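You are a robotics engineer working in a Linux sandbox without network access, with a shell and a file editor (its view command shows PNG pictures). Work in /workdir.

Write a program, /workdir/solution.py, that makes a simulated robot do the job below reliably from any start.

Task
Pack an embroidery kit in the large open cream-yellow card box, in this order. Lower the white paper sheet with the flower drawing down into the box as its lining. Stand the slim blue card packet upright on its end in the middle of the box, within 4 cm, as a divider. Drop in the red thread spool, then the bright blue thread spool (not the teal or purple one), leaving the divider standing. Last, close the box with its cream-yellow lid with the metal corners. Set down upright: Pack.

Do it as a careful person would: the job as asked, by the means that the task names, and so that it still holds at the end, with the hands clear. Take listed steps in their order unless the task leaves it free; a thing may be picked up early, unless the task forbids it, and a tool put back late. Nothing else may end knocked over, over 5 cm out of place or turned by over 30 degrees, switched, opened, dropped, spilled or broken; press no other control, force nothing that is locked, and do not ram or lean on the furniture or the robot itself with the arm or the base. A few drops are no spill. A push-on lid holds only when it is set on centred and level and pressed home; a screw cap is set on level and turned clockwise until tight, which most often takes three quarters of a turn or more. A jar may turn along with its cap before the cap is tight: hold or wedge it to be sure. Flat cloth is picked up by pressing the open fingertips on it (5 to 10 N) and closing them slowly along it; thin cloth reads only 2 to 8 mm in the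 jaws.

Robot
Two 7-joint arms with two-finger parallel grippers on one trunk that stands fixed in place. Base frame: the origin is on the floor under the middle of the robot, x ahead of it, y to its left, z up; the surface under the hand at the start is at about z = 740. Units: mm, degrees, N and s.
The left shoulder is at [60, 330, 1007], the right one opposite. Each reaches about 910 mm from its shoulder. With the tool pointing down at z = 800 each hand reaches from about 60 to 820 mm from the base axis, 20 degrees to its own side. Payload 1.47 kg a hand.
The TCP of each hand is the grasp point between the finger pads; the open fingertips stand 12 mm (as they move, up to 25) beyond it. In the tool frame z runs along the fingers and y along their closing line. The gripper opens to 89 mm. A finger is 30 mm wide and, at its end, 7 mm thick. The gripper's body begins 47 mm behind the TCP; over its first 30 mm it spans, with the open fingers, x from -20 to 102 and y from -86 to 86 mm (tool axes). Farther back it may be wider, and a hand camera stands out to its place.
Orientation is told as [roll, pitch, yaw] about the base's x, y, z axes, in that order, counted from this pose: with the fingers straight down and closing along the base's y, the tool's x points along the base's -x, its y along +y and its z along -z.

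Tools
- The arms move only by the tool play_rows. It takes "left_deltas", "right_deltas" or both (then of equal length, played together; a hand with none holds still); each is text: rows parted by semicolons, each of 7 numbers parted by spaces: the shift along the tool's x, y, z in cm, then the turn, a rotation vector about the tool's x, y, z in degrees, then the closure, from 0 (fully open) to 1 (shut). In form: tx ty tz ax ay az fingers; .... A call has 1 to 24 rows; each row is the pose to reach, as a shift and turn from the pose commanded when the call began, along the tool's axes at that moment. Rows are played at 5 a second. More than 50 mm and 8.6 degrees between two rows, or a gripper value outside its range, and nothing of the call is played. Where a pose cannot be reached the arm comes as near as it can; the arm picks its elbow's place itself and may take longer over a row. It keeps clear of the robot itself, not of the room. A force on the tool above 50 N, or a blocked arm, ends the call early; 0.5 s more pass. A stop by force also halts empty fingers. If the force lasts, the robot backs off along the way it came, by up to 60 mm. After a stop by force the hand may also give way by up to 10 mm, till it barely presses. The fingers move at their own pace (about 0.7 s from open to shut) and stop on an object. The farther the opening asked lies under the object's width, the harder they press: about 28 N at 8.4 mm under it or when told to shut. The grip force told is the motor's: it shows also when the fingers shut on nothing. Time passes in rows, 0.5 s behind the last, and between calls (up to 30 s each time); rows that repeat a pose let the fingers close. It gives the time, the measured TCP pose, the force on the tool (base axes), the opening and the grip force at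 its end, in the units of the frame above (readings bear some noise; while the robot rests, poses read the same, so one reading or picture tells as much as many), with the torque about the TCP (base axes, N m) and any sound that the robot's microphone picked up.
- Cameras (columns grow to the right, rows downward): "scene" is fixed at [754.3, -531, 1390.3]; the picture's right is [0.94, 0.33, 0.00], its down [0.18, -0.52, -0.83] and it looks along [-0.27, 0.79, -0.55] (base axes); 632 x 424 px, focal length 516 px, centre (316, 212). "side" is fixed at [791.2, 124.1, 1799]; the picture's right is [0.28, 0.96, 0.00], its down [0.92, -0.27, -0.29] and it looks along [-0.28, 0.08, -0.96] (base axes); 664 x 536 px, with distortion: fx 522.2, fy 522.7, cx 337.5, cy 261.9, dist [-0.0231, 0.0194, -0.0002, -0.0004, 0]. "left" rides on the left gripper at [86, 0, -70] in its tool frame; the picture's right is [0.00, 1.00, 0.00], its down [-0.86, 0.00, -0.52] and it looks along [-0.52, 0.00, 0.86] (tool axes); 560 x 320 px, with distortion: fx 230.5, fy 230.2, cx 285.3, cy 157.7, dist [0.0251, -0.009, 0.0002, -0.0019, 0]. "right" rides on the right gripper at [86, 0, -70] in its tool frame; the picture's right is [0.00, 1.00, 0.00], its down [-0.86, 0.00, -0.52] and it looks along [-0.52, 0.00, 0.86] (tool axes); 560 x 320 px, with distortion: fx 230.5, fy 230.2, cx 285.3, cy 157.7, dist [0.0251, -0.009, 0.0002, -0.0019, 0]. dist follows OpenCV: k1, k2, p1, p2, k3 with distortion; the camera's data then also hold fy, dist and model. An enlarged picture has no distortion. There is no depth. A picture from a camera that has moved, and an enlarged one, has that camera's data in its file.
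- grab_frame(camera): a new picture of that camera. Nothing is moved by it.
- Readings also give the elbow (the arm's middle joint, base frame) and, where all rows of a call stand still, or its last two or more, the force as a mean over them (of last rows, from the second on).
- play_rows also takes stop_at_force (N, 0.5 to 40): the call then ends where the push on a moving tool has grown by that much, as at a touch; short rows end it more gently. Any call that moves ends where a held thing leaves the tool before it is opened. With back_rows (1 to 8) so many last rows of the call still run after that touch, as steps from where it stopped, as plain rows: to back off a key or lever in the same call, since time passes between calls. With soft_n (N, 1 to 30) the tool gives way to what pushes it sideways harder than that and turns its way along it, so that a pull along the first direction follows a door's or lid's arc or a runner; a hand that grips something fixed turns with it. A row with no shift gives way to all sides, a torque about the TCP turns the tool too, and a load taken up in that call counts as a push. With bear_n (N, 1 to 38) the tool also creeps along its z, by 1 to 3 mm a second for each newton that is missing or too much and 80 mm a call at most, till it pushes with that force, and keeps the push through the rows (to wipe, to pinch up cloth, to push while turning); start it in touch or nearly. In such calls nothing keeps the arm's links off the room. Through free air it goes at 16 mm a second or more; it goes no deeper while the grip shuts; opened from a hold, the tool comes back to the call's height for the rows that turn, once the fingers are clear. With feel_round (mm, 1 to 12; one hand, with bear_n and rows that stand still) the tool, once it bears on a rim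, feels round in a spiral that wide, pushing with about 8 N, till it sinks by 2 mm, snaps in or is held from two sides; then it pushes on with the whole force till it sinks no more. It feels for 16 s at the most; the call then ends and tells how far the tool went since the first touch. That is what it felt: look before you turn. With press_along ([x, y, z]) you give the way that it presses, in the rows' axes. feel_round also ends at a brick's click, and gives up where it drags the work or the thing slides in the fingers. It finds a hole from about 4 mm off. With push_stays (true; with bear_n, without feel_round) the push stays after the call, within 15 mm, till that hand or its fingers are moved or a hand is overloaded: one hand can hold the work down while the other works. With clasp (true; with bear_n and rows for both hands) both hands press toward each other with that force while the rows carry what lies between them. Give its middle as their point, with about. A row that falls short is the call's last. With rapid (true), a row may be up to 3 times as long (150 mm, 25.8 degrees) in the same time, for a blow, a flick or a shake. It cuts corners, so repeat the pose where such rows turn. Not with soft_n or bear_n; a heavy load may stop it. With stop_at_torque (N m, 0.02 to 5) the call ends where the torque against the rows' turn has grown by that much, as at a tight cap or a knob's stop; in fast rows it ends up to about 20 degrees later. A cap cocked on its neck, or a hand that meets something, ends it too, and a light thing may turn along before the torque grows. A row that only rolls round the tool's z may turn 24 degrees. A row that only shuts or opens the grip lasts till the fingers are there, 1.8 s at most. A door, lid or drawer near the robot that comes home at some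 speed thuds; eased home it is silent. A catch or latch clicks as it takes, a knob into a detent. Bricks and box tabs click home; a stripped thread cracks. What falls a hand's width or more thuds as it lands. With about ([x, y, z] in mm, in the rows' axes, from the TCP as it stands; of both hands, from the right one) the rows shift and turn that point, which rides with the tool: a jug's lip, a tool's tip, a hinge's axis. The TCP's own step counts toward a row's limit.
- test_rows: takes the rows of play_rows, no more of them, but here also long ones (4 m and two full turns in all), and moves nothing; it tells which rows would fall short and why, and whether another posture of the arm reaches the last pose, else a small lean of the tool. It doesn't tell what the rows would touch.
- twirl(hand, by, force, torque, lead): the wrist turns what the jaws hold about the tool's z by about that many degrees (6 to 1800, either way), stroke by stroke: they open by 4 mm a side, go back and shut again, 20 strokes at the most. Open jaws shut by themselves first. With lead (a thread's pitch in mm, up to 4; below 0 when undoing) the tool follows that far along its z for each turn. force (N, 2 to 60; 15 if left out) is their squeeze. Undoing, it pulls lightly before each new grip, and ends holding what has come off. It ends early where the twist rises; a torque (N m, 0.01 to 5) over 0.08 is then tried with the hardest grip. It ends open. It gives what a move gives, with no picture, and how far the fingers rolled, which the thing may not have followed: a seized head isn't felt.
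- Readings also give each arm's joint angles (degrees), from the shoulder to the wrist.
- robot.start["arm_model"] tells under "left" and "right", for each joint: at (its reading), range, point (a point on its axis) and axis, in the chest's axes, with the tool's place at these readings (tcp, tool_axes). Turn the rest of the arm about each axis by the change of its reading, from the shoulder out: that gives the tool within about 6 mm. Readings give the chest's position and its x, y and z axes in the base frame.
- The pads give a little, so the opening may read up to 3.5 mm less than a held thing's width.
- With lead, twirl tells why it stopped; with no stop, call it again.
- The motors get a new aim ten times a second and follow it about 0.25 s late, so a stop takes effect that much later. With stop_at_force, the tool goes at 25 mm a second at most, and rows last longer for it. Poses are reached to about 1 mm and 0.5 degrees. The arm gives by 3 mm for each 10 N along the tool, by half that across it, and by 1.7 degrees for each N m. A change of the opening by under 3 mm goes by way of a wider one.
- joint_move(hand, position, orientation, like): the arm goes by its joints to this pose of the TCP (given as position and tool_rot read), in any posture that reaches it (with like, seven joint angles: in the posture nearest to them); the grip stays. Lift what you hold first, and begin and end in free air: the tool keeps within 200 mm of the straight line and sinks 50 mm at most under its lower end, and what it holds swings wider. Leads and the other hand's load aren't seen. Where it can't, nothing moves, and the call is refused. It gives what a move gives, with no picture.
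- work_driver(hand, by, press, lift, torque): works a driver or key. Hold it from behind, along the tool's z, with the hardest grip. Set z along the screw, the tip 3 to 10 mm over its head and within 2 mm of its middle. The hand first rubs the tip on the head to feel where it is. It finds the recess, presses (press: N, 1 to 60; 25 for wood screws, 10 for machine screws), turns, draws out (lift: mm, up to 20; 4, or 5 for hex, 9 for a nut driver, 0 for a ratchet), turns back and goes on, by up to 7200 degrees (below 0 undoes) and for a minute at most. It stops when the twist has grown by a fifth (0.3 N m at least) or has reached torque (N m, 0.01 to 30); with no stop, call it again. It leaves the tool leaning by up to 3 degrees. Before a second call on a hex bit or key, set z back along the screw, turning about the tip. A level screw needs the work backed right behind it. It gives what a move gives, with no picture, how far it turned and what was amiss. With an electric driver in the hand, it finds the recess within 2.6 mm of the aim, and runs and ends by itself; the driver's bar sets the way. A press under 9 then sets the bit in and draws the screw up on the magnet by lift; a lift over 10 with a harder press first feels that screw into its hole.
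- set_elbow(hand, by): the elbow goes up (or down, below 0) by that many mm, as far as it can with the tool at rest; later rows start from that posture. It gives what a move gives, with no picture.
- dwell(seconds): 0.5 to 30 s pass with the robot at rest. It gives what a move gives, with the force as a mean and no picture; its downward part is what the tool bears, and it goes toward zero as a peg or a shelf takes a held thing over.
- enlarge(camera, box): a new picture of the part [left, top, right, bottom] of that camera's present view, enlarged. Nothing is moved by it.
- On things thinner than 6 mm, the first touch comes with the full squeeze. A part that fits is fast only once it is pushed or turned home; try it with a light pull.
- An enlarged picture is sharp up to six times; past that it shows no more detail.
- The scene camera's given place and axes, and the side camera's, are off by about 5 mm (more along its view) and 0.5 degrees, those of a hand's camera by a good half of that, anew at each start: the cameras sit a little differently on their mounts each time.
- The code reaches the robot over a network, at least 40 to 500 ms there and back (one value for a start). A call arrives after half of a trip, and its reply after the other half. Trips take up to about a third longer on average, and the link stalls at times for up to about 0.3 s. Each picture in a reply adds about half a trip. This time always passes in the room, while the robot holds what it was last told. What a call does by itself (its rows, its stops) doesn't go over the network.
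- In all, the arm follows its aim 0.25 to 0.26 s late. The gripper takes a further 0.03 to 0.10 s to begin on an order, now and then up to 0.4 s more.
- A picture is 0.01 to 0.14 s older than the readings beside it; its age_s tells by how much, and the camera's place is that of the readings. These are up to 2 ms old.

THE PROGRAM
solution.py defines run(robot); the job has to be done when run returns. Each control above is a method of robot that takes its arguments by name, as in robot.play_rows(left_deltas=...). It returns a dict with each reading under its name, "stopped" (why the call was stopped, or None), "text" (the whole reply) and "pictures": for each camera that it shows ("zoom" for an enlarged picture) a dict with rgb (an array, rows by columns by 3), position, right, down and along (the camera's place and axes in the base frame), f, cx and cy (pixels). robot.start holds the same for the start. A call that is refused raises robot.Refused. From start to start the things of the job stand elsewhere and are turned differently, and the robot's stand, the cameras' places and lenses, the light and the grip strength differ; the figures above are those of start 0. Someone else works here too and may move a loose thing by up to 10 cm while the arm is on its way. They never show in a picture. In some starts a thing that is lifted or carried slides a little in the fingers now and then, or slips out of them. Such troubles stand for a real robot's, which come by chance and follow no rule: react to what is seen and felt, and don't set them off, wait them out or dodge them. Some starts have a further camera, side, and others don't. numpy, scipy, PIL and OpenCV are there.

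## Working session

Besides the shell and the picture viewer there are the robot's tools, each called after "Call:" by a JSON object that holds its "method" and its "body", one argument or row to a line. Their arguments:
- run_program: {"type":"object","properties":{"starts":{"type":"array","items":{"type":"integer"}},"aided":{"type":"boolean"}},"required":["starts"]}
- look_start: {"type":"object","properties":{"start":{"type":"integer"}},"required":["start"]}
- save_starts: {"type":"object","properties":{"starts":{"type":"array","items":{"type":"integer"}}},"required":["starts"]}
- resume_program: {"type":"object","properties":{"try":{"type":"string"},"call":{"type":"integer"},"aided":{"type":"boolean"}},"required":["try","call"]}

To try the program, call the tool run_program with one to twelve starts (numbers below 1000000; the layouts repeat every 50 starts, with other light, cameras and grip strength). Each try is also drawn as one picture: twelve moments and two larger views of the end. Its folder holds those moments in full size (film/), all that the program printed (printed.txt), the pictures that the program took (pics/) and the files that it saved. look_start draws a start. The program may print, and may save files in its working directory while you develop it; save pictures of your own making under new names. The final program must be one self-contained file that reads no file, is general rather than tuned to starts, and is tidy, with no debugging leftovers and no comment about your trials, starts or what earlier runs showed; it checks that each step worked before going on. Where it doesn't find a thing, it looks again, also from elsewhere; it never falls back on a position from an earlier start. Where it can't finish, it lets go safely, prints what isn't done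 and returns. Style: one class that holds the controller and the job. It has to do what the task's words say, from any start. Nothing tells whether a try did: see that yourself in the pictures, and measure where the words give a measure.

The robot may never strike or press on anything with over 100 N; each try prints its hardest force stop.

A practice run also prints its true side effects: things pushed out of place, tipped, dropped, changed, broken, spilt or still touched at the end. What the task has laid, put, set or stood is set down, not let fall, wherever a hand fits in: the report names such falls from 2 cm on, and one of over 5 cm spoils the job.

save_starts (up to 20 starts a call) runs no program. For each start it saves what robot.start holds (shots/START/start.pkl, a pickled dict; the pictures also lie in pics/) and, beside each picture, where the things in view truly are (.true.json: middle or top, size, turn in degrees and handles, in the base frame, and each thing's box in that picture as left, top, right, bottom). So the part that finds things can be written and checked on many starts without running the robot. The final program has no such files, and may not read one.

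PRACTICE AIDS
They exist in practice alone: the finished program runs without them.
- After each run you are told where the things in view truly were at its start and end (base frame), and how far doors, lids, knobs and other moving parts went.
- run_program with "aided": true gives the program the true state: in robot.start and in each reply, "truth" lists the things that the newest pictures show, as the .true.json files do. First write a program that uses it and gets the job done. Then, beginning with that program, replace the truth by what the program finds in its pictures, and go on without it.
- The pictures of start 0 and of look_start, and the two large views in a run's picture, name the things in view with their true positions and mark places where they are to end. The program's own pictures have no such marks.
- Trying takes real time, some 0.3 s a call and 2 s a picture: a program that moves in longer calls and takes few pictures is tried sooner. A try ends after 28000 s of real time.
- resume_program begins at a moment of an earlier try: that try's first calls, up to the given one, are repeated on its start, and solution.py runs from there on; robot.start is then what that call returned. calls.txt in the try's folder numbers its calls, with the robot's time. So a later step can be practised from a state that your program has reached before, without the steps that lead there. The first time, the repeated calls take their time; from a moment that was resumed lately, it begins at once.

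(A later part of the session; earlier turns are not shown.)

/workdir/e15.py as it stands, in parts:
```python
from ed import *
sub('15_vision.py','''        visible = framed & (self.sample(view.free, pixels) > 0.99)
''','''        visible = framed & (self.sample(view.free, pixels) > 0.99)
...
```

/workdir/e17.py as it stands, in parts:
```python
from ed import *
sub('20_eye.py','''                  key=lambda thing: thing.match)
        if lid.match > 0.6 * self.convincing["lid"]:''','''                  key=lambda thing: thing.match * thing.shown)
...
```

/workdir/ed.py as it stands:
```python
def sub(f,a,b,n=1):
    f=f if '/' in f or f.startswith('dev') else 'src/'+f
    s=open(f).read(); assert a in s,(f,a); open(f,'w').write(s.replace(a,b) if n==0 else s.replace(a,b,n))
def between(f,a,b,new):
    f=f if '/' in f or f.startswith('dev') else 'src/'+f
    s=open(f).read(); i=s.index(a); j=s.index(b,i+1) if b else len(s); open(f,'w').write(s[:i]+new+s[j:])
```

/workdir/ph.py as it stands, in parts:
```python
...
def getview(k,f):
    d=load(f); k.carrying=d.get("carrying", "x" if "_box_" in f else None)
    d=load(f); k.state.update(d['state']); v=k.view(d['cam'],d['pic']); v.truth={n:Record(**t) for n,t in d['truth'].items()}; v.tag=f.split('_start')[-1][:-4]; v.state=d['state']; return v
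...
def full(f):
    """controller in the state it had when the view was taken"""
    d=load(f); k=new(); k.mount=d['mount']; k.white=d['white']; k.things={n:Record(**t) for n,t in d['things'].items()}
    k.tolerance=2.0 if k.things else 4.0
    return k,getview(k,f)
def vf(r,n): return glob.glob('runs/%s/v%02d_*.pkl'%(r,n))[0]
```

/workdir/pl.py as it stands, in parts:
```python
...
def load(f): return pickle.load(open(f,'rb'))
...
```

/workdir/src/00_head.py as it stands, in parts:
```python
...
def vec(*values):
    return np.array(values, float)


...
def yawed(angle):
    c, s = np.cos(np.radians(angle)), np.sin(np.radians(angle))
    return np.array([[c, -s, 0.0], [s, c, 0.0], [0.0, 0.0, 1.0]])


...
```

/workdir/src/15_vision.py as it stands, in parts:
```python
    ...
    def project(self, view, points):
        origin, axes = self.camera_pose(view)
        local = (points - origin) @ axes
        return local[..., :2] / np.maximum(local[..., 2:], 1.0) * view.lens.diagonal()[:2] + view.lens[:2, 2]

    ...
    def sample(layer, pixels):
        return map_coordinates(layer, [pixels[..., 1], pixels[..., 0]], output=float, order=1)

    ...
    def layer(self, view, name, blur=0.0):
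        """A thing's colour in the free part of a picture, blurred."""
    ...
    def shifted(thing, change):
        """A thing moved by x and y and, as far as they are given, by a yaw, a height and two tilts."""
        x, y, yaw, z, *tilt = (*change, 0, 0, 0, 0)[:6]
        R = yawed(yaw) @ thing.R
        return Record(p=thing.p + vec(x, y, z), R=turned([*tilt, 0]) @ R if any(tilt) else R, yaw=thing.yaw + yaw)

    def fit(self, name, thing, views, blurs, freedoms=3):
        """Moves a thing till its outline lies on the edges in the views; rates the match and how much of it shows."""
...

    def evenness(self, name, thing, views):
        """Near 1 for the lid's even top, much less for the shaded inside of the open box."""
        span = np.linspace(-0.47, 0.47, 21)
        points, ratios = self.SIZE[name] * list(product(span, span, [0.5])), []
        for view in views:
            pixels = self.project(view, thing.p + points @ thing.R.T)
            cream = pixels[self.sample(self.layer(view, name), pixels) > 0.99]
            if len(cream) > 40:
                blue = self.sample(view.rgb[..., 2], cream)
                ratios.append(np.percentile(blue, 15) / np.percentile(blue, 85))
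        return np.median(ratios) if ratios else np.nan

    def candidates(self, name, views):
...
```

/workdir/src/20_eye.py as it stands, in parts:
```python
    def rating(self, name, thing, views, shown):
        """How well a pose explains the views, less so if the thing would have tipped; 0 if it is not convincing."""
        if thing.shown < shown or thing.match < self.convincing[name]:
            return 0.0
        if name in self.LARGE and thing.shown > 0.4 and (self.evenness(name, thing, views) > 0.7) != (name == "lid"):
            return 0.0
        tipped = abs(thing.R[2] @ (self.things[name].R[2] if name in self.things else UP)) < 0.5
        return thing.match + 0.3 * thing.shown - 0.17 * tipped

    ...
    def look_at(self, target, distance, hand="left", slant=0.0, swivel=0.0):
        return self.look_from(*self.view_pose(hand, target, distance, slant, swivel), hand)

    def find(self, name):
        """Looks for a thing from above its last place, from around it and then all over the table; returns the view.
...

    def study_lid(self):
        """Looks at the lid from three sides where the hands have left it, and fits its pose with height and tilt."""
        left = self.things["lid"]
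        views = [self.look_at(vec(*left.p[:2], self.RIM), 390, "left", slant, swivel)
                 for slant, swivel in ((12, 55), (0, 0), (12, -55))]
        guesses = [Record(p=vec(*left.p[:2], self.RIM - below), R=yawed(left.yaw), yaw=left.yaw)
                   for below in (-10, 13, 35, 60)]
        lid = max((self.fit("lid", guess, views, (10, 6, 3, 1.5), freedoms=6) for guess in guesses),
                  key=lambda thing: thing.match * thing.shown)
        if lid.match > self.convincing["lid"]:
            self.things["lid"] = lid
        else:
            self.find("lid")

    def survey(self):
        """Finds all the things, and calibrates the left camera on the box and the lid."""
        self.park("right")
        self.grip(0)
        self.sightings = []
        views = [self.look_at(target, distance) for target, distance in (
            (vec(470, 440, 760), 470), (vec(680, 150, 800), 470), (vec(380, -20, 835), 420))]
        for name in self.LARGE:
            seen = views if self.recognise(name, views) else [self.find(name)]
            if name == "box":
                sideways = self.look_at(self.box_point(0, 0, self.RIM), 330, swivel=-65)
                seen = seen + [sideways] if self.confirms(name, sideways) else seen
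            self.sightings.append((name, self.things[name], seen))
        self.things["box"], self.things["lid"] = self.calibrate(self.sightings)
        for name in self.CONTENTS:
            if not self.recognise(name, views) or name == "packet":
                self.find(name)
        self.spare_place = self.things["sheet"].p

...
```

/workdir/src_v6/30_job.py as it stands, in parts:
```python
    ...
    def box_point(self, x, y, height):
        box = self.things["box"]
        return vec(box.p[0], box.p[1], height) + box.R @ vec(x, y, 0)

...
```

```bash
cd /workdir && cat > e18.py <<'EOF'
from ed import *
between('20_eye.py','    def study_lid(self):','    def survey(self):','''    def study_lid(self):
        """Looks at the lid from three sides where the hands have left it, and fits its pose with height and tilt."""
        last = self.things["lid"]
        views = [self.look_at(vec(*last.p[:2], self.RIM), 390, "left", slant, swivel)
                 for slant, swivel in ((12, 55), (0, 0), (12, -55))]
        guesses = [Record(p=vec(*last.p[:2], self.RIM - below), R=yawed(last.yaw), yaw=last.yaw)
                   for below in (-10, 13, 35, 60)] + self.candidates("lid", views)
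        poses = [self.fit("lid", guess, views, (10, 6, 3, 1.5), freedoms=6) for guess in guesses]
        poses = [lid for lid in poses if lid.match > self.convincing["lid"] and self.looks_even("lid", lid, views)]
        if poses:
            self.things["lid"] = max(poses, key=lambda lid: lid.match * lid.shown)
        else:
            self.find("lid")

''')
sub('15_vision.py','''    def evenness(self, name, thing, views):
        """Near 1 for the lid's even top, much less for the shaded inside of the open box."""''','''    def looks_even(self, name, thing, views):
        """Whether a thing's top is evenly lit like the lid's, not shaded like the inside of the open box."""''')
sub('15_vision.py','return np.median(ratios) if ratios else np.nan','return bool(ratios) and np.median(ratios) > 0.7')
sub('20_eye.py','(self.evenness(name, thing, views) > 0.7) != (name == "lid")','self.looks_even(name, thing, views) != (name == "lid")')
EOF
python e18.py; cat > t12.py <<'EOF'
"""offline: study_lid fits on logged views, from the logged and from a displaced expectation"""
from ph import *
import re
from multiprocessing import Pool
def even(k,thing,views):
    span=np.linspace(-0.47,0.47,21); points=k.SIZE['lid']*list(product(span,span,[0.5])); r=[]
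    for view in views:
        px=k.project(view,thing.p+points@thing.R.T); c=px[k.sample(k.layer(view,'lid'),px)>0.99]
        if len(c)>40: b=k.sample(view.rgb[...,2],c); r.append(np.percentile(b,15)/np.percentile(b,85))
    return np.median(r) if r else np.nan
def job(r):
    res=[]
    for l in open(r+'/log.txt'):
        m=re.search(r'STUDY lid (\d+)',l)
        if not m: continue
        n=int(m.group(1)); k,v=full(vf(r[5:],n)); V=[getview(k,vf(r[5:],i)) for i in (n-2,n-1,n)]; T=v.truth['lid']; rng=np.random.default_rng(n)
        out=[]; k.find=lambda n: out.append('FIND')
        for moved in (0,1):
            k.things['lid']=k.shifted(Record(**load(vf(r[5:],n))['things']['lid']),moved*np.r_[yawed(rng.uniform(0,360))[:2,0]*90,rng.uniform(-20,20)]); it=iter(V); k.look_at=lambda *a: next(it)
            t0=time.process_time(); k.study_lid(); t=k.things['lid']
            out.append('%4.1f %4.1f m %.2f s %.2f'%(np.linalg.norm(t.p-T.p),np.degrees(np.arccos(t.R[2,2]))-T.tilt,getattr(t,'match',0),getattr(t,'shown',0)))
        res.append(' | '.join(map(str,(r[5:],n,T.p[2],T.tilt,*out,'even %.2f box %.2f cpu %.1f'%(even(k,t,V),even(k,Record(p=k.box_point(0,0,848),R=k.things['box'].R),V),time.process_time()-t0)))))
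    return res
for x in sum(Pool(2).map(job,sorted(sum((glob.glob('runs/%s_*'%a) for a in sys.argv[1:]),[]))),[]): print(x)
EOF
python t12.py 066
```

```text
066_start152 | 13 | 865.0 | 10 |  2.0  1.0 m 0.75 s 0.51 |  2.0  1.0 m 0.75 s 0.51 | even 0.85 box 0.48 cpu 0.7
066_start152 | 16 | 835.0 | 0 |  2.2  0.6 m 0.78 s 0.72 |  2.2  0.6 m 0.78 s 0.72 | even 0.88 box 0.59 cpu 0.7
066_start152 | 25 | 851.0 | 0 |  0.3  0.3 m 0.88 s 0.71 |  0.3  0.3 m 0.88 s 0.71 | even 0.89 box 0.89 cpu 0.7
066_start154 | 13 | 872.0 | 12 |  1.1 -1.0 m 0.87 s 0.41 |  1.1 -1.0 m 0.87 s 0.41 | even 0.85 box 0.49 cpu 0.7
066_start154 | 16 | 835.0 | 0 |  1.2  0.3 m 0.81 s 0.75 |  1.2  0.3 m 0.81 s 0.75 | even 0.87 box 0.64 cpu 0.7
066_start154 | 25 | 851.0 | 0 |  1.2  0.3 m 0.83 s 0.73 |  1.2  0.3 m 0.83 s 0.73 | even 0.87 box 0.88 cpu 0.6
066_start157 | 13 | 860.0 | 10 |  2.3 -0.1 m 0.83 s 0.61 |  2.3 -0.1 m 0.83 s 0.61 | even 0.87 box 0.60 cpu 0.7
066_start157 | 16 | 835.0 | 0 |  2.4  0.5 m 0.75 s 0.75 |  2.4  0.5 m 0.75 s 0.75 | even 0.89 box 0.62 cpu 0.7
066_start157 | 25 | 851.0 | 0 |  2.0  0.7 m 0.87 s 0.74 |  2.0  0.7 m 0.87 s 0.74 | even 0.85 box 0.85 cpu 0.6
066_start160 | 13 | 863.0 | 10 |  1.4 -1.0 m 0.75 s 0.55 |  1.4 -1.0 m 0.75 s 0.55 | even 0.86 box 0.52 cpu 0.7
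066_start160 | 16 | 835.0 | 0 |  2.7  0.7 m 0.68 s 0.75 |  2.7  0.7 m 0.68 s 0.75 | even 0.88 box 0.64 cpu 0.7
066_start160 | 25 | 851.0 | 0 |  1.3  0.9 m 0.82 s 0.74 |  1.3  0.9 m 0.82 s 0.74 | even 0.89 box 0.89 cpu 0.7
066_start166 | 13 | 879.0 | 9 |  0.6  0.6 m 0.86 s 0.72 |  0.6  0.6 m 0.86 s 0.72 | even 0.90 box 0.90 cpu 0.7
066_start166 | 16 | 835.0 | 0 |  2.3  0.5 m 0.70 s 0.72 |  2.3  0.5 m 0.70 s 0.72 | even 0.89 box 0.58 cpu 0.8
066_start166 | 25 | 851.0 | 0 |  0.7  1.3 m 0.84 s 0.72 |  0.7  1.3 m 0.84 s 0.72 | even 0.89 box 0.89 cpu 0.7
066_start169 | 13 | 875.0 | 12 |  2.1 -0.5 m 0.88 s 0.42 |  2.1 -0.5 m 0.88 s 0.42 | even 0.86 box 0.57 cpu 0.8
066_start169 | 16 | 835.0 | 0 |  2.2  0.5 m 0.73 s 0.75 |  2.2  0.5 m 0.73 s 0.75 | even 0.86 box 0.63 cpu 0.8
066_start169 | 25 | 851.0 | 0 |  1.0  0.8 m 0.87 s 0.72 |  1.0  0.8 m 0.87 s 0.72 | even 0.85 box 0.85 cpu 0.8
066_start173 | 20 | 858.0 | 11 |  0.8 -0.4 m 0.90 s 0.47 |  0.8 -0.4 m 0.90 s 0.47 | even 0.84 box 0.47 cpu 0.7
066_start173 | 23 | 835.0 | 0 |  1.8  0.5 m 0.75 s 0.71 |  1.9  0.3 m 0.75 s 0.71 | even 0.90 box 0.61 cpu 0.7
066_start173 | 32 | 851.0 | 0 |  1.9  0.7 m 0.87 s 0.69 |  1.9  0.7 m 0.87 s 0.69 | even 0.89 box 0.89 cpu 0.7
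066_start175 | 13 | 858.0 | 11 |  1.3  0.5 m 0.83 s 0.52 |  1.3  0.5 m 0.83 s 0.52 | even 0.84 box 0.49 cpu 0.7
066_start175 | 16 | 835.0 | 0 |  1.3  0.4 m 0.67 s 0.70 |  1.3  0.4 m 0.67 s 0.70 | even 0.90 box 0.62 cpu 0.8
066_start175 | 25 | 851.0 | 0 |  0.3  0.7 m 0.82 s 0.69 |  0.3  0.7 m 0.82 s 0.69 | even 0.89 box 0.88 cpu 0.8
066_start183 | 13 | 869.0 | 11 |  1.8 -0.5 m 0.88 s 0.42 |  1.8 -0.5 m 0.88 s 0.42 | even 0.83 box 0.53 cpu 0.7
066_start183 | 16 | 835.0 | 0 |  1.7  0.6 m 0.73 s 0.71 |  1.7  0.6 m 0.73 s 0.71 | even 0.88 box 0.64 cpu 0.7
066_start183 | 25 | 851.0 | 0 |  1.9  0.9 m 0.88 s 0.72 |  1.9  0.9 m 0.88 s 0.72 | even 0.87 box 0.87 cpu 0.7
066_start189 | 13 | 879.0 | 9 |  1.4  0.8 m 0.85 s 0.70 |  1.4  0.8 m 0.85 s 0.70 | even 0.88 box 0.88 cpu 0.7
066_start189 | 16 | 835.0 | 0 |  1.5  0.5 m 0.70 s 0.71 |  1.5  0.5 m 0.70 s 0.71 | even 0.89 box 0.69 cpu 0.7
066_start189 | 25 | 851.0 | 0 |  1.1  0.2 m 0.83 s 0.71 |  1.1  0.2 m 0.83 s 0.71 | even 0.89 box 0.90 cpu 0.7
```

```bash
cd /workdir && ls && wc -l src/*.py && cat src/00_head.py src/10_arm.py
```

```text
S.pkl
a.pkl
b.pkl
base.py
dev_aided.py
dev_log.py
dev_x1.py
e1.py
e10.py
e11.py
e12.py
e13.py
e14.py
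e15.py
e16.py
e17.py
e18.py
e2.py
e3.py
e4.py
e5.py
e6.py
e7.py
e8.py
e9.py
ed.py
exp1.py
exp2.py
exp3.py
exp4.py
exp5.py
exp6.py
exp7.py
exp8.py
final_v1.py
ink.npy
kin.py
m.png
mk.py
mont.py
mounts.pkl
mv.py
p1.py
p10.py
p11.py
p12.py
p2.py
p2.txt
p3.py
p4.py
p5.py
p6.py
p7.py
p8.py
p9.py
ph.py
pics
pl.py
q1.py
q10.py
q11.py
q12.py
q13.py
q14.py
q15.py
q16.py
q17.py
q2.py
q3.py
q4.py
q5.py
q6.py
q7.py
q8.py
q9.pkl
q9.py
runs
shots
show.py
sl.py
sm.py
solution.py
src
src_v1
src_v2
src_v3
src_v4
src_v5
src_v6
st.py
start0
startid.py
summ.py
sv.py
t1.py
t10.pkl
t10.py
t11.py
t12.py
t2.py
t3.py
t4.py
t5.py
t6.py
t7.py
t8.py
t9.py
tile.py
x1.py
x10.py
x11.py
x12.py
x13.py
x14.py
x15.py
x16.py
x17.py
x18.py
x19.py
x2.py
x20.py
x21.py
x3.py
x4.py
x5.py
x6.py
x7.py
x8.py
x9.py
  125 src/00_head.py
  217 src/10_arm.py
  294 src/15_vision.py
  151 src/20_eye.py
  307 src/30_job.py
  202 src/40_lid.py
   89 src/50_run.py
 1385 total
"""Packs an embroidery kit: lining sheet, divider, red spool, blue spool, lid.

Lengths are in mm, angles in degrees, forces in N, all in the base frame.
A pose is a position and a rotation matrix. The left hand places the contents;
both hands clasp the lid between them.
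"""
from contextlib import suppress
from itertools import product
from types import SimpleNamespace as Record

import cv2
import numpy as np
from scipy.ndimage import map_coordinates
from scipy.optimize import least_squares, minimize
from scipy.spatial.transform import Rotation

UP = np.array([0.0, 0.0, 1.0])
DOWNWARD = np.diag([1.0, -1.0, -1.0])


def vec(*values):
    return np.array(values, float)


def unit(v):
    return v / max(np.linalg.norm(v), 1e-9)


def turned(rotation_vector):
    return Rotation.from_rotvec(rotation_vector, degrees=True).as_matrix()


def yawed(angle):
    c, s = np.cos(np.radians(angle)), np.sin(np.radians(angle))
    return np.array([[c, -s, 0.0], [s, c, 0.0], [0.0, 0.0, 1.0]])


def azimuth(v):
    return np.degrees(np.arctan2(v[1], v[0]))


def wrapped(angle, period=360):
    return (angle + period / 2) % period - period / 2


def excess(value, limit, scale):
    """A cost that is zero up to the limit and grows with the square beyond it."""
    return (max(value - limit, 0.0) / scale) ** 2


def lack(value, least, scale):
    """A cost that is zero down to the least value and grows with the square below it."""
    return excess(least, value, scale)


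class KitPacker:
    """The controller and the job."""

    HANDS = ("left", "right")
    TABLE = 740.0
    FLOOR = 744.0
    RIM = 864.0
    WALL = 3.0
    TRAVEL = 990.0
    OPEN = 89.0
    REACH = 628.0
    SQUEEZE = 22.0
    CLASP_GAP = 64.0
    LINING_GAP = 44.0
    LARGE = ("box", "lid")
    SPOOLS = ("red spool", "blue spool")
    CONTENTS = ("sheet", "packet") + SPOOLS
    SIZE = {
        "box": vec(230, 299, 124),
        "lid": vec(238, 307, 32),
        "sheet": vec(105, 148, 1),
        "packet": vec(44, 20, 110),
        "red spool": vec(56, 30, 30),
        "blue spool": vec(56, 30, 30),
    }
    # The space that a held thing may fill, along the tool's axes.
    BULK = {
        "sheet": ((-52, 52), (-15, 85), (10, 120)),
        "packet": ((-50, 25), (-22, 22), (-15, 95)),
        "red spool": ((-30, 30), (-15, 15), (-8, 28)),
        "blue spool": ((-30, 30), (-15, 15), (-8, 28)),
    }
    CAMERA = vec(86, 0, -70)
    # How far a camera's mount may be off: its place, then its axes.
    MOUNT_PLAY = vec(3, 3, 6, 0.3, 0.3, 0.3)
    # The drawing in the sheet's frame: the blossom's middle, and caption, leaf and stem as strokes with a width.
    BLOSSOM = vec(9, 15, 0)
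    STROKES = (((-39.5, 26), (-39.5, 62), 5), ((-16, -21), (-3, -37), 6), ((-20, -14), (-34, -46), 2))
    # Half the length and the radius of the wound thread.
    THREAD = {"red spool": (22.5, 14.0), "blue spool": (21.5, 11.3)}
    # The least match of an outline (for the sheet, of its drawing) that counts as seeing the thing.
    CONVINCING = {"box": 0.48, "lid": 0.48, "sheet": 0.5, "packet": 0.67, "red spool": 0.67, "blue spool": 0.67}
    # Hue, its tolerance, and the least saturation.
    COLOUR = {"packet": (181, 31, 0.21), "red spool": (4, 10, 0.36), "blue spool": (223, 11, 0.25)}

    def __init__(self, robot):
        self.robot = robot
        self.state = dict(robot.start)
        self.gap = {hand: self.OPEN for hand in self.HANDS}
        chest = np.array(robot.start["chest position"], float)
        self.shoulder = {hand: chest + robot.start["arm_model"][hand]["point"][0] for hand in self.HANDS}
        self.white = {hand: (0, np.ones(3)) for hand in self.HANDS}
        self.mount = {hand: np.zeros(6) for hand in self.HANDS}
        self.tolerance = 4.0
        self.convincing = dict(self.CONVINCING)
        self.things = {}
        self.sightings = []
        self.spare_place = None
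        self.packet_top = UP
        self.fold = vec(0, 999)
        self.carrying = None
        self.overhang = 1
        self.slipped = False
        self.clasp = None
        self.lid_home = None
        self.chosen = None
        self.shunned = []
        self.attempts = {}
        self.done = set()

    # ------------------------------------------------------------------ the arms

    def call(self, control, **arguments):
        reply = getattr(self.robot, control)(**arguments)
        self.state.update(reply)
        return reply

    def pose(self, hand):
        turn = Rotation.from_euler("xyz", self.state[hand + "_tool_rot"], degrees=True).as_matrix()
        return np.array(self.state[hand + "_position"], float), turn @ yawed(180) @ DOWNWARD

    def force(self, hand):
        return np.array(self.state[hand + "_ft_force"], float)

    @staticmethod
    def tool(heading, pitch=0.0):
        """Fingers down, the camera's side facing the heading, the fingers pitched toward that side."""
        return yawed(heading) @ DOWNWARD @ turned([0, pitch, 0])

    @staticmethod
    def lean_and_heading(R):
        """Splits a tool rotation into its lean from the vertical (a rotation vector) and its heading."""
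        axis = np.cross(-UP, R[:, 2])
        lean = unit(axis) * np.degrees(np.arctan2(np.linalg.norm(axis), -R[2, 2]))
        return lean, azimuth(turned(-lean) @ R[:, 0])

    def posture(self, hand, p, R):
        """Shoulder-to-wrist distance, wrist roll and wrist bend at a pose, with the elbow up."""
        upper, fore, kink = 297.7, 351.2, np.radians(12.75)
        z = R[:, 2]
        flange = p - 247 * z - self.shoulder[hand]
        forearm = unit(flange)
        for _ in range(4):
            offset = unit(forearm - (forearm @ z) * z)
            wrist = flange - 76 * offset
            distance = np.linalg.norm(wrist)
            line = wrist / distance
            dip = kink + np.arccos(np.clip((fore**2 + distance**2 - upper**2) / (2 * fore * distance), -1, 1))
            forearm = line * np.cos(dip) + unit(line[2] * line - UP) * np.sin(dip)
        return distance, azimuth(offset @ R), np.degrees(np.arccos(np.clip(forearm @ z, -1, 1)))

    def strain(self, hand, p, R):
        """A cost that grows as a pose nears the arm's limits."""
        distance, roll, bend = self.posture(hand, p, R)
        return (excess(distance, 600, 10) + excess(distance, 636, 1) + lack(distance, 260, 15)
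                + excess(abs(roll), 135, 10) + excess(abs(roll), 166, 1) + lack(bend, 22, 5))

    def within_reach(self, hand, p, R):
        """The rotation, leaned away from the shoulder as far as it takes to reach the position."""
        axis = unit(np.cross(p - self.shoulder[hand], UP))
        for lean in range(45):
            leaned = turned(axis * lean) @ R
            if self.posture(hand, p, leaned)[0] <= self.REACH:
                break
        return leaned

    def line(self, hand, p, R, gap, step):
        """Rows from the present pose to another one, turning the way that the wrist's range allows."""
        p0, R0 = self.pose(hand)
        lean0, heading0 = self.lean_and_heading(R0)
        lean, heading = self.lean_and_heading(R)
        turn = wrapped(heading - heading0)
        if abs(turn) > 5 or np.linalg.norm((p - p0)[:2]) > 50:
            roll = self.state[hand + "_joint angles"][6] * (1 if hand == "left" else -1)
            roll += turn - wrapped(azimuth(p - self.shoulder[hand]) - azimuth(p0 - self.shoulder[hand]))
            turn += 360 * round((self.posture(hand, p, R)[1] - roll) / 360)
        count = max(np.linalg.norm(p - p0) / step, np.hypot(turn, np.linalg.norm(lean - lean0)) / 7.5, 1)
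        return [(p0 + (p - p0) * k, turned(lean0 + (lean - lean0) * k) @ self.tool(heading0 + turn * k), gap)
                for k in np.linspace(0, 1, int(np.ceil(count)) + 1)[1:]]

    def play(self, rows, pivot=None, **options):
        """Plays (position, rotation, opening) rows for each hand given; tells why the call stopped.

        With a pivot, the positions are those of that point, which rides with both hands.
        """
        if pivot is not None:
            p, R = self.pose("right")
            options["about"] = [float(value) for value in (pivot - p) @ R]
        for hand, poses in rows.items():
            p0, R0 = self.pose(hand)
            p0 = p0 if pivot is None else pivot
            options[hand + "_deltas"] = ";".join(
                " ".join("%.4f" % value for value in (
                    *((p - p0) @ R0 / 10), *Rotation.from_matrix(R0.T @ R).as_rotvec(degrees=True),
                    1 - gap / self.OPEN))
                for p, R, gap in poses)
            self.gap[hand] = poses[-1][2]
        stopped = self.call("play_rows", **options)["stopped"]
        self.slipped |= "left the tool" in (stopped or "")
        return stopped

    def move(self, goals, gap=None, step=40.0, **options):
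        """Moves the hands straight to their (position, rotation) goals; tells why they stopped short."""
        for _ in range(6):
            rows = {hand: self.line(hand, p, R, self.gap[hand] if gap is None else gap, step)
                    for hand, (p, R) in goals.items()}
            count = max(map(len, rows.values()))
            stopped = self.play({hand: (poses + poses[-1:] * count)[:min(count, 24)]
                                 for hand, poses in rows.items()}, **options)
            if stopped:
                return stopped
            if count <= 24:
                short = [hand for hand in goals if np.linalg.norm(self.pose(hand)[0] - goals[hand][0]) >= 6]
                if not short:
                    return None
                with suppress(self.robot.Refused):
                    self.call("set_elbow", hand=short[0], by=150)
        raise RuntimeError("an arm cannot reach where it has to go")

    def go(self, p, R=None, hand="left", **options):
        return self.move({hand: (p, self.pose(hand)[1] if R is None else R)}, **options)

    def grip(self, gap, rows=1, hand="left"):
        """Brings the fingers to an opening in so many rows, with the hand at rest."""
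        p, R = self.pose(hand)
        self.play({hand: [(p, R, g) for g in np.linspace(self.gap[hand], gap, rows + 1)[1:]] + [(p, R, gap)]})

    def headroom(self):
        """The height at which the hand and what hangs from it pass over everything."""
        return self.TRAVEL + 25 * (self.carrying == "sheet")

    def rise(self, height=None, hand="left", **options):
        (p, R), height = self.pose(hand), height or self.headroom()
        if p[2] < height - 5:
            p[2] = height
            return self.go(p, self.within_reach(hand, p, R), hand, **options)
        return None

    def travel(self, p, R, hand="left", **options):
        """Goes up, across and down to a pose, leaning the tool where the arm is too short otherwise."""
        here = self.pose(hand)[0]
        stopped = None
        if np.linalg.norm((p - here)[:2]) > 30 or (self.pose(hand)[1].T @ R).trace() < 2.8:
            stopped = self.rise(hand=hand, **options)
            if p[2] < self.headroom() and not stopped:
                above = vec(p[0], p[1], self.headroom())
                stopped = self.go(above, self.within_reach(hand, above, R), hand, **options)
        return stopped or self.go(p, self.within_reach(hand, p, R), hand, **options)

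    def park(self, hand):
        side = 1 if hand == "left" else -1
        self.travel(vec(430, 440 * side, 1120), self.tool(15 * side, 15), hand, gap=self.OPEN)

    # ------------------------------------------------------------------ room for the hand

    @staticmethod
    def fingertip(gap):
        """How far the fingertips stand beyond the TCP at an opening."""
        return np.interp(gap, [20, 36, 45, 54, 62, 70, 80, 89], [25, 24.4, 23.5, 22.3, 20.8, 18.8, 15.8, 12.2])

    def depth(self, R, gap):
        """How far the lowest edge of the fingertips lies below the TCP."""
        return -R[2, 2] * self.fingertip(gap) + 15 * abs(R[2, 0])

    def hand_blocks(self, gap):
        """The gripper, its camera and the wrist as blocks of points in the tool frame, the fingers first."""
        tip, knuckle = self.fingertip(gap), gap / 2 + 14
        elbow, low = np.interp(gap, [0, 45, 89], [54, 73, 87]), np.interp(gap, [0, 45, 89], [-32, -40, -50])
        blocks = [(-15, 15, gap / 2, knuckle, -25, tip), (-15, 15, knuckle, (knuckle + elbow) / 2, low, low + 15),
                  (-15, 15, elbow - 1, elbow, low - 40, low), (-38, 38, 0, 53, -150, -47), (-57, -33, 0, 17, -123, -83),
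                  (76, 110, 0, 14, -98, -63), (38, 80, 0, 8, -120, -88)]
        return [vec(1, side, 1) * list(product(*(np.linspace(a, b, 2 + int((b - a) / spacing))
                                                 for a, b, spacing in zip(block[::2], block[1::2], (14, 14, 30)))))
                for block in blocks for side in (1, -1)]

    def hand_points(self, gap):
        return np.vstack(self.hand_blocks(gap))

    def corners(self, name, thing):
        return thing.p + np.array(list(product((-0.5, 0.5), repeat=3))) * self.SIZE[name] @ thing.R.T

    def extent(self, name, direction):
        return np.abs(direction @ self.things[name].R) @ self.SIZE[name]

    def prisms(self, without=(), hollow=False):
        """The known things as upright prisms (middle, turn, half sizes, top); the box solid or as walls."""
        prisms = []
        for name, thing in self.things.items():
            if name in without or name == "sheet":
                continue
            turn = yawed(thing.yaw)
            half = np.abs(turn.T @ thing.R) @ self.SIZE[name] / 2
            if name == "box" and hollow:
                for axis, sign in product((0, 1), (-1, 1)):
                    middle = thing.p + turn[:, axis] * sign * (half[axis] - self.WALL + 200)
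                    prisms.append((middle, turn, vec(200, 200), self.RIM))
            else:
                prisms.append((thing.p, turn, half[:2] + (vec(12, 0) if name == "lid" else 0), thing.p[2] + half[2]))
        return prisms

    @staticmethod
    def clearance(points, prisms):
        """The least distance from points to prisms; below zero where they overlap."""
        least = 99.0
        for middle, turn, half, top in prisms:
            beyond = np.column_stack([np.abs((points - middle) @ turn[:, :2]) - half, points[:, 2] - top])
            distance = np.linalg.norm(np.maximum(beyond, 0), axis=1) + np.minimum(beyond.max(axis=1), 0)
            least = min(least, distance.min())
        return least

    def choose(self, options, prisms, what):
        """The cheapest of some left-hand poses, counting strain, earlier failures and the room for their points."""
        best, least = None, 150.0
        for option in sorted(options, key=lambda option: option.cost):
            if option.cost >= least:
                break
            cost = option.cost + self.strain("left", option.p, option.R) + 40 * sum(
                np.linalg.norm(option.p - p) < 20 and (option.R.T @ R).trace() > 2.9 for p, R in self.shunned)
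            if cost < least:
                room = self.clearance(option.p + option.points @ option.R.T, prisms)
                cost += lack(room, 16, 3) + lack(room, 6, 0.6)
                if cost < least:
                    best, least = Record(**{**vars(option), "cost": cost, "room": room}), cost
        if best is None:
            raise RuntimeError("the hand has no room to " + what)
        self.chosen = best.p, best.R
        return best
```

```bash
cd /workdir && cat src/15_vision.py
```

```text
    # ------------------------------------------------------------------ pictures

    def view(self, camera, picture):
        """A picture freed of distortion and colour cast, with its camera and the pixels that the hand leaves free."""
        lens = np.array([[picture["f"], 0, picture["cx"]],
                         [0, picture.get("fy", picture["f"]), picture["cy"]],
                         [0, 0, 1]])
        rgb = np.asarray(picture["rgb"], np.float32)
        image = cv2.undistort(np.dstack([rgb, np.ones_like(rgb[..., 0])]), lens, vec(*picture.get("dist", [0] * 5)))
        low, high = rgb.min(axis=2), rgb.max(axis=2)
        neutral = rgb[(low > 130) & (high < 250) & (low > 0.83 * high)]
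        if len(neutral) > self.white[camera][0]:
            self.white[camera] = (len(neutral), np.median(neutral / neutral.mean(axis=1, keepdims=True), axis=0))
        view = Record(camera=camera, lens=lens, origin=vec(*picture["position"]), layers={},
                      axes=np.column_stack([picture["right"], picture["down"], picture["along"]]),
                      rgb=image[..., :3], free=(image[..., 3] > 0.99).astype(np.uint8))
        p, R = self.pose(camera)
        blocks = self.hand_blocks(self.state[camera + "_opening"])
        load = [vec(1, self.overhang, 1) * list(product(*self.BULK[self.carrying]))] if self.carrying else []
        for points in blocks[:2] + [np.vstack(blocks[2:6])] + load:
            cover = self.silhouette(view, p + points @ R.T)
            cv2.fillConvexPoly(view.free, cover, 0)
            cv2.polylines(view.free, [cover], True, 0, int(lens[0, 0] / 12))
        return view

    def camera_pose(self, view):
        """The camera's place and axes, corrected by what is known about its mount."""
        mount = self.mount[view.camera]
        return view.origin + view.axes @ mount[:3], view.axes @ turned(mount[3:])

    def project(self, view, points):
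        origin, axes = self.camera_pose(view)
        local = (points - origin) @ axes
        return local[..., :2] / np.maximum(local[..., 2:], 1.0) * view.lens.diagonal()[:2] + view.lens[:2, 2]

    def silhouette(self, view, points):
        return cv2.convexHull(np.clip(self.project(view, points), -3000, 3000).astype(np.int32))

    def unproject(self, view, pixel, height):
        origin, axes = self.camera_pose(view)
        ray = axes @ np.linalg.solve(view.lens, vec(*pixel, 1))
        return origin + ray * (height - origin[2]) / min(ray[2], -0.05)

    @staticmethod
    def sample(layer, pixels):
        return map_coordinates(layer, [pixels[..., 1], pixels[..., 0]], output=float, order=1)

    def colour(self, view, name):
        """Where a picture has a thing's colour (for the sheet, its ink), from 0 to 1."""
        rgb = cv2.GaussianBlur(view.rgb, (0, 0), 0.6)
        rgb = np.where(rgb.max(axis=2, keepdims=True) > 252, rgb, rgb / self.white[view.camera][1]).astype(np.float32)
        hue, saturation, value = cv2.split(cv2.cvtColor(rgb, cv2.COLOR_RGB2HSV))
        red, green, blue = cv2.split(rgb)
        if name in self.COLOUR:
            middle, spread, palest = self.COLOUR[name]
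            coloured = (np.abs(wrapped(hue - middle)) < spread) & (saturation > palest) & (value > 25)
            if name == "packet" and "box" in self.things:
                # The warm light inside the box turns the packet's printed face grey.
                opening = self.silhouette(view, self.corners("box", self.things["box"])[1::2])
                inside = cv2.fillConvexPoly(np.zeros_like(view.free), opening, 1) > 0
                coloured |= inside & (green + 15 > 1.16 * red) & (saturation < 0.25) & (value < 150)
            return coloured
        if name == "sheet":
            grey, patch = rgb.mean(axis=2), np.ones((7, 7), np.uint8)
            paper = cv2.morphologyEx(grey, cv2.MORPH_CLOSE, patch)
            blank = (paper > 100) & (saturation < 0.2) & (cv2.morphologyEx(paper, cv2.MORPH_GRADIENT, patch) < 25)
            return np.clip((paper - grey - 4) / 8, 0, 1) * cv2.erode(blank.astype(np.uint8), patch)
        yellow = green - blue - 0.7 * (red - green) > 0.09 * green
        return yellow & (red > green - 4) & (saturation < 0.68) & (value > 70)

    def layer(self, view, name, blur=0.0):
        """A thing's colour in the free part of a picture, blurred."""
        if (name, blur) not in view.layers:
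            free = view.free.astype(np.float32)
            if blur:
                weight = np.maximum(cv2.GaussianBlur(free, (0, 0), blur), 0.05)
                view.layers[name, blur] = cv2.GaussianBlur(self.layer(view, name), (0, 0), blur) / weight
            else:
                view.layers[name, blur] = (self.colour(view, name) * free).astype(np.float32)
        return view.layers[name, blur]

    # ------------------------------------------------------------------ things in pictures

    def rim(self, name, thing, eye):
        """The corners of the outline of a thing's coloured part as seen from above, in its own frame."""
        if name in self.SPOOLS:
            (end, radius), eye = self.THREAD[name], (eye - thing.p) @ thing.R
            toward, aside = unit(eye * vec(0, 1, 1)), unit(np.cross(vec(1, 0, 0), eye))
            arcs = []
            for sign in (1, -1):
                # The flange that faces the eye hides a part of the thread.
                edge = self.SIZE[name][1] / 2 if sign * eye[0] > end else radius
                arcs += [vec(sign * end, 0, 0) + aside * offset + toward * np.sqrt(edge**2 - offset**2)
                         for offset in sign * radius * np.sin(np.radians(np.linspace(-86, 86, 9)))]
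            return np.array(arcs)
        corners = self.corners(name, thing)
        flat = (corners - eye)[:, :2] / np.minimum((corners - eye)[:, 2:], -1.0)
        return (corners[cv2.convexHull(flat.astype(np.float32), returnPoints=False).ravel()] - thing.p) @ thing.R

    def rests(self, name):
        """The ways in which a thing can rest: the height of its middle and its rotation.

        The lid lies on the black archive box, on its own box or on the table.
        """
        if name == "lid":
            return [(self.TABLE + height, np.eye(3)) for height in (95, 111, 16)]
        turns = {"box": [(0, 0, 0)], "packet": [(0, 0, 0), (90, 0, 0), (0, 90, 0)]}.get(name, [(0, 0, 0), (0, 90, 0)])
        return [(self.TABLE + np.abs(turned(turn)[2]) @ self.SIZE[name] / 2, turned(turn)) for turn in turns]

    def outline(self, view, name, thing):
        """The visible points of a thing's outline in its own frame, and what part of the whole outline they are."""
        ring = self.rim(name, thing, view.origin)
        ring = np.vstack([ring, ring[:1]])
        way = np.append(0, np.cumsum(np.linalg.norm(np.diff(ring, axis=0), axis=1)))
        steps = np.linspace(0, way[-1], 120, endpoint=False)
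        points = np.column_stack([np.interp(steps, way, column) for column in ring.T])
        if name == "box":
            points = points[points[:, 2] > self.SIZE[name][2] / 2 - 1]
        if name == "lid":
            points = points[np.any(np.abs(points[:, :2]) < self.SIZE[name][:2] / 2 - 35, axis=1)]
        pixels = self.project(view, thing.p + points @ thing.R.T)
        framed = np.all((pixels > 3) & (pixels < vec(*view.free.shape[::-1]) - 4), axis=1)
        visible = framed & (self.sample(view.free, pixels) > 0.99)
        if name == "lid":
            # The lid shows no edge against the box, which has the same colour.
            box = self.silhouette(view, self.corners("box", self.things["box"]))
            visible &= [cv2.pointPolygonTest(box, tuple(pixel), False) < 0 for pixel in pixels]
        return points[visible], visible.sum() / len(steps)

    def misses(self, name, thing, outlines, blur):
        """How far the outlines are from the edge of the thing's colour: 0 on it, up to 1 in size away from it."""
        return np.concatenate([
            2 * self.sample(self.layer(view, name, blur), self.project(view, thing.p + points @ thing.R.T)) - 1
            for view, points in outlines])

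    @staticmethod
    def shifted(thing, change):
        """A thing moved by x and y and, as far as they are given, by a yaw, a height and two tilts."""
        x, y, yaw, z, *tilt = (*change, 0, 0, 0, 0)[:6]
        R = yawed(yaw) @ thing.R
        return Record(p=thing.p + vec(x, y, z), R=turned([*tilt, 0]) @ R if any(tilt) else R, yaw=thing.yaw + yaw)

    def fit(self, name, thing, views, blurs, freedoms=3):
        """Moves a thing till its outline lies on the edges in the views; rates the match and how much of it shows."""
        for blur in blurs:
            outlines = [(view, self.outline(view, name, thing)[0]) for view in views]
            thing = self.shifted(thing, least_squares(
                lambda change: np.append(self.misses(name, self.shifted(thing, change), outlines, blur), change / 50),
                np.zeros(freedoms), x_scale=4.0, max_nfev=12, ftol=1e-3).x)
        points, shown = zip(*(self.outline(view, name, thing) for view in views))
        hits = 1 - np.abs(self.misses(name, thing, list(zip(views, points)), self.tolerance))
        sides = np.abs(np.vstack(points)[:, :2] / self.SIZE[name][:2]).argmax(axis=1)
        groups = [hits[sides == 0], hits[sides == 1]] if name in self.LARGE else [hits]
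        thing.match, thing.shown = min(group.sum() / max(len(group), 8) for group in groups), max(shown)
        return thing

    def calibrate(self, sightings):
        """Fits the cameras' mounts, together with the things seen, to (name, thing, views) sightings."""
        def unpack(values):
            self.mount = dict(zip(self.HANDS, values[:12].reshape(2, 6) * self.MOUNT_PLAY))
            return list(map(self.shifted, things, values[12:].reshape(-1, 3)))

        def errors(values, outlines, blur):
            misses = [self.misses(*sighting, blur) for sighting in zip(names, unpack(values), outlines)]
            return np.concatenate([values[:12], values[12:] / 50, *misses])

        names, things, views = zip(*sightings)
        values = np.append([self.mount[hand] / self.MOUNT_PLAY for hand in self.HANDS], np.zeros(3 * len(things)))
        for blur in (4, 2.5, 1.5):
            outlines = [[(view, self.outline(view, name, thing)[0]) for view in seen]
                        for name, thing, seen in zip(names, unpack(values), views)]
            values = least_squares(errors, values, args=(outlines, blur), ftol=1e-4, method="lm").x
        self.tolerance = 2.0
        return unpack(values)

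    def drawings(self, view):
        """Poses of the sheet, from matching the daisy with its leaf and caption to the ink in a view."""
        x, y = np.mgrid[-50:51:2.0, -72:73:2.0].reshape(2, -1)
        points, blossom = np.column_stack([x, y, 0 * x]), self.BLOSSOM
        drawing = np.interp(np.linalg.norm(points - blossom, axis=1), [5, 8, 22, 33], [0, 1, 0.8, 0])
        for start, end, width in self.STROKES:
            stroke = np.linspace(start, end, 15)
            drawing += np.exp(-(np.hypot(x - stroke[:, :1], y - stroke[:, 1:]).min(axis=0) / width) ** 4)

        def unlikeness(pose):
            pixels = self.project(view, vec(*pose[:2], self.TABLE + 1) + (points - blossom) @ yawed(pose[2]).T)
            free = self.sample(view.free, pixels)
            ink = self.sample(self.layer(view, "sheet", 1.2), pixels)
            ink, expected = ((values - values @ free / (free.sum() + 1)) * free for values in (ink, drawing))
            return -(ink @ expected) / (np.linalg.norm(ink) + 0.5) / np.linalg.norm(drawing - drawing.mean())

        found, density = [], self.layer(view, "sheet", 10) * view.free
        while len(found) < 3 and density.max() > 0.01:
            peak = cv2.minMaxLoc(density)[3]
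            cv2.circle(density, peak, 30, 0, -1)
            middle = vec(*self.unproject(view, peak, self.TABLE)[:2], 0)
            start = min(middle + list(product((-12, 0, 12), (-12, 0, 12), range(0, 360, 15))), key=unlikeness)
            best = minimize(unlikeness, start, method="Nelder-Mead", options=dict(
                initial_simplex=start + 6 * np.eye(4, 3), xatol=0.3, fatol=0.002))
            centre, yaw = vec(*best.x[:2], self.TABLE), best.x[2]
            found.append(Record(p=centre - yawed(yaw) @ blossom, R=yawed(yaw), yaw=yaw, match=-best.fun, shown=1.0))
        return found

    def blanks(self, view):
        """Poses of the sheet where its drawing is hidden or creased: sharp-edged patches, yellower than the table."""
        rgb = cv2.GaussianBlur(view.rgb, (0, 0), 1.5)
        yellow = (rgb[..., :2].mean(axis=2) - rgb[..., 2]) / np.maximum(rgb.mean(axis=2), 20)
        edges = (cv2.morphologyEx(yellow, cv2.MORPH_GRADIENT, np.ones((5, 5))) > 0.018) * view.free
        found = []
        for level in np.arange(-0.1, 0.2, 0.008):
            band = cv2.inRange(yellow, level, level + 0.12) * view.free
            patches = cv2.morphologyEx(band, cv2.MORPH_OPEN, np.ones((9, 9)))
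            for contour in cv2.findContours(patches, cv2.RETR_LIST, cv2.CHAIN_APPROX_NONE)[0]:
                if 150 < len(contour) < 1200:
                    ring = np.float32([self.unproject(view, pixel, self.TABLE)[:2] for pixel in contour[::4, 0]])
                    middle, sides, yaw = cv2.minAreaRect(ring)
                    yaw += 90 * (sides[0] > sides[1])
                    match = (cv2.contourArea(ring) / (np.prod(sides) + 1) * self.sample(edges, contour[:, 0]).mean()
                             - np.linalg.norm(sorted(sides) - self.SIZE["sheet"][:2]) / 170
                             - excess(np.linalg.norm(middle - self.things["sheet"].p[:2]), 200, 350))
                    found.append(Record(p=vec(*middle, self.TABLE), R=yawed(yaw), yaw=yaw, match=match, shown=1.0))
        return found

    def rectangles(self, name, views):
        """The two places where a cream rectangle as large as the box or lid shows best at the height of the rim."""
        cell, half = 8.0, self.SIZE[name][:2, None, None] / 2
        grid = np.stack(np.mgrid[0:1100:cell, -650:950:cell, self.RIM - 6:self.RIM - 5], axis=-1)[:, :, 0]
        seen = plan = 0
        for view in views:
            pixels = self.project(view, grid)
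            free = self.sample(view.free, pixels)
            seen, plan = seen + free, plan + free * (self.sample(self.layer(view, name, 1.5), pixels) - 0.5)
        plan, yaws, scores = plan / np.maximum(seen, 1), np.arange(0, 180, 6), []
        for yaw in yaws:
            beyond = (np.abs(np.tensordot(yawed(-yaw)[:2, :2], np.mgrid[-27:28, -27:28] * cell, 1)) - half).max(axis=0)
            inside, around = beyond < 0, (beyond >= 0) & (beyond < 2 * cell)
            template = inside / inside.sum() - around / around.sum()
            scores.append(cv2.filter2D(plan, -1, template, borderType=cv2.BORDER_CONSTANT))
        best, turn, found = np.max(scores, axis=0), yaws[np.argmax(scores, axis=0)], []
        for _ in range(2):
            at = np.unravel_index(best.argmax(), best.shape)
            found.append((grid[at][:2], float(turn[at])))
            best[np.linalg.norm(grid - grid[at], axis=2) < 150] = -1
        return found

    def on_dark_ground(self, thing, view):
        """Whether the surroundings of a find are much darker than the table, as on the shelves beside it."""
        ring = self.project(view, np.array([thing.p + 45 * yawed(angle)[:, 0] for angle in range(0, 360, 15)]))
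        brightness = view.rgb.max(axis=2)
        dark = self.sample(brightness, ring) < 0.47 * np.percentile(brightness, 80)
        return np.mean(dark * self.sample(view.free, ring)) > 0.3

    def blobs(self, name, view):
        """Poses of a small thing, fitted to each patch of its colour that is about as large as it."""
        layer = cv2.morphologyEx(self.layer(view, name), cv2.MORPH_CLOSE, np.ones((3, 3)))
        count, _, stats, middles = cv2.connectedComponentsWithStats(layer.astype(np.uint8))
        spool, found = name in self.SPOOLS, []
        for blob, (height, R) in product(range(1, count), self.rests(name)):
            p = self.unproject(view, middles[blob], height)
            area = stats[blob, 4] * ((p - view.origin) @ view.axes[:, 2] / view.lens[0, 0]) ** 2
            if self.in_range(p) and (130 if spool else 300) < area < 4 * self.SIZE[name][0] * self.SIZE[name][2]:
                p += UP * (self.support(p) - self.TABLE)
                yaws = [0] if spool and abs(R[2, 0]) > 0.5 else range(0, 180, 30)
                blurs = (6, 3) if stats[blob, 4] > 700 else (3,)
                tries = [self.fit(name, Record(p=p, R=yawed(yaw) @ R, yaw=yaw), [view], blurs) for yaw in yaws]
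                found.append(self.fit(name, max(tries, key=lambda thing: thing.match), [view], (2, 1.2)))
                found[-1].match -= 0.12 * (spool and self.on_dark_ground(found[-1], view))
        return found

    def looks_even(self, name, thing, views):
        """Whether a thing's top is evenly lit like the lid's, not shaded like the inside of the open box."""
        span = np.linspace(-0.47, 0.47, 21)
        points, ratios = self.SIZE[name] * list(product(span, span, [0.5])), []
        for view in views:
            pixels = self.project(view, thing.p + points @ thing.R.T)
            cream = pixels[self.sample(self.layer(view, name), pixels) > 0.99]
            if len(cream) > 40:
                blue = self.sample(view.rgb[..., 2], cream)
                ratios.append(np.percentile(blue, 15) / np.percentile(blue, 85))
        return bool(ratios) and np.median(ratios) > 0.7

    def candidates(self, name, views):
        if name == "sheet":
            found = [thing for view in views for thing in self.drawings(view) if self.in_range(thing.p)]
            if name in self.things and all(thing.match < self.convincing[name] for thing in found):
                found = [thing for view in views for thing in self.blanks(view) if self.in_range(thing.p)]
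            return found
        if name in self.LARGE:
            guesses = [Record(p=vec(*middle, height), R=yawed(yaw + turn), yaw=yaw + turn)
                       for middle, yaw in self.rectangles(name, views)
                       for turn, (height, _) in product((0, 90), self.rests(name))]
            return [self.fit(name, guess, views, (10, 6, 3, 1.5)) for guess in guesses]
        return [thing for view in views for thing in self.blobs(name, view)]
```

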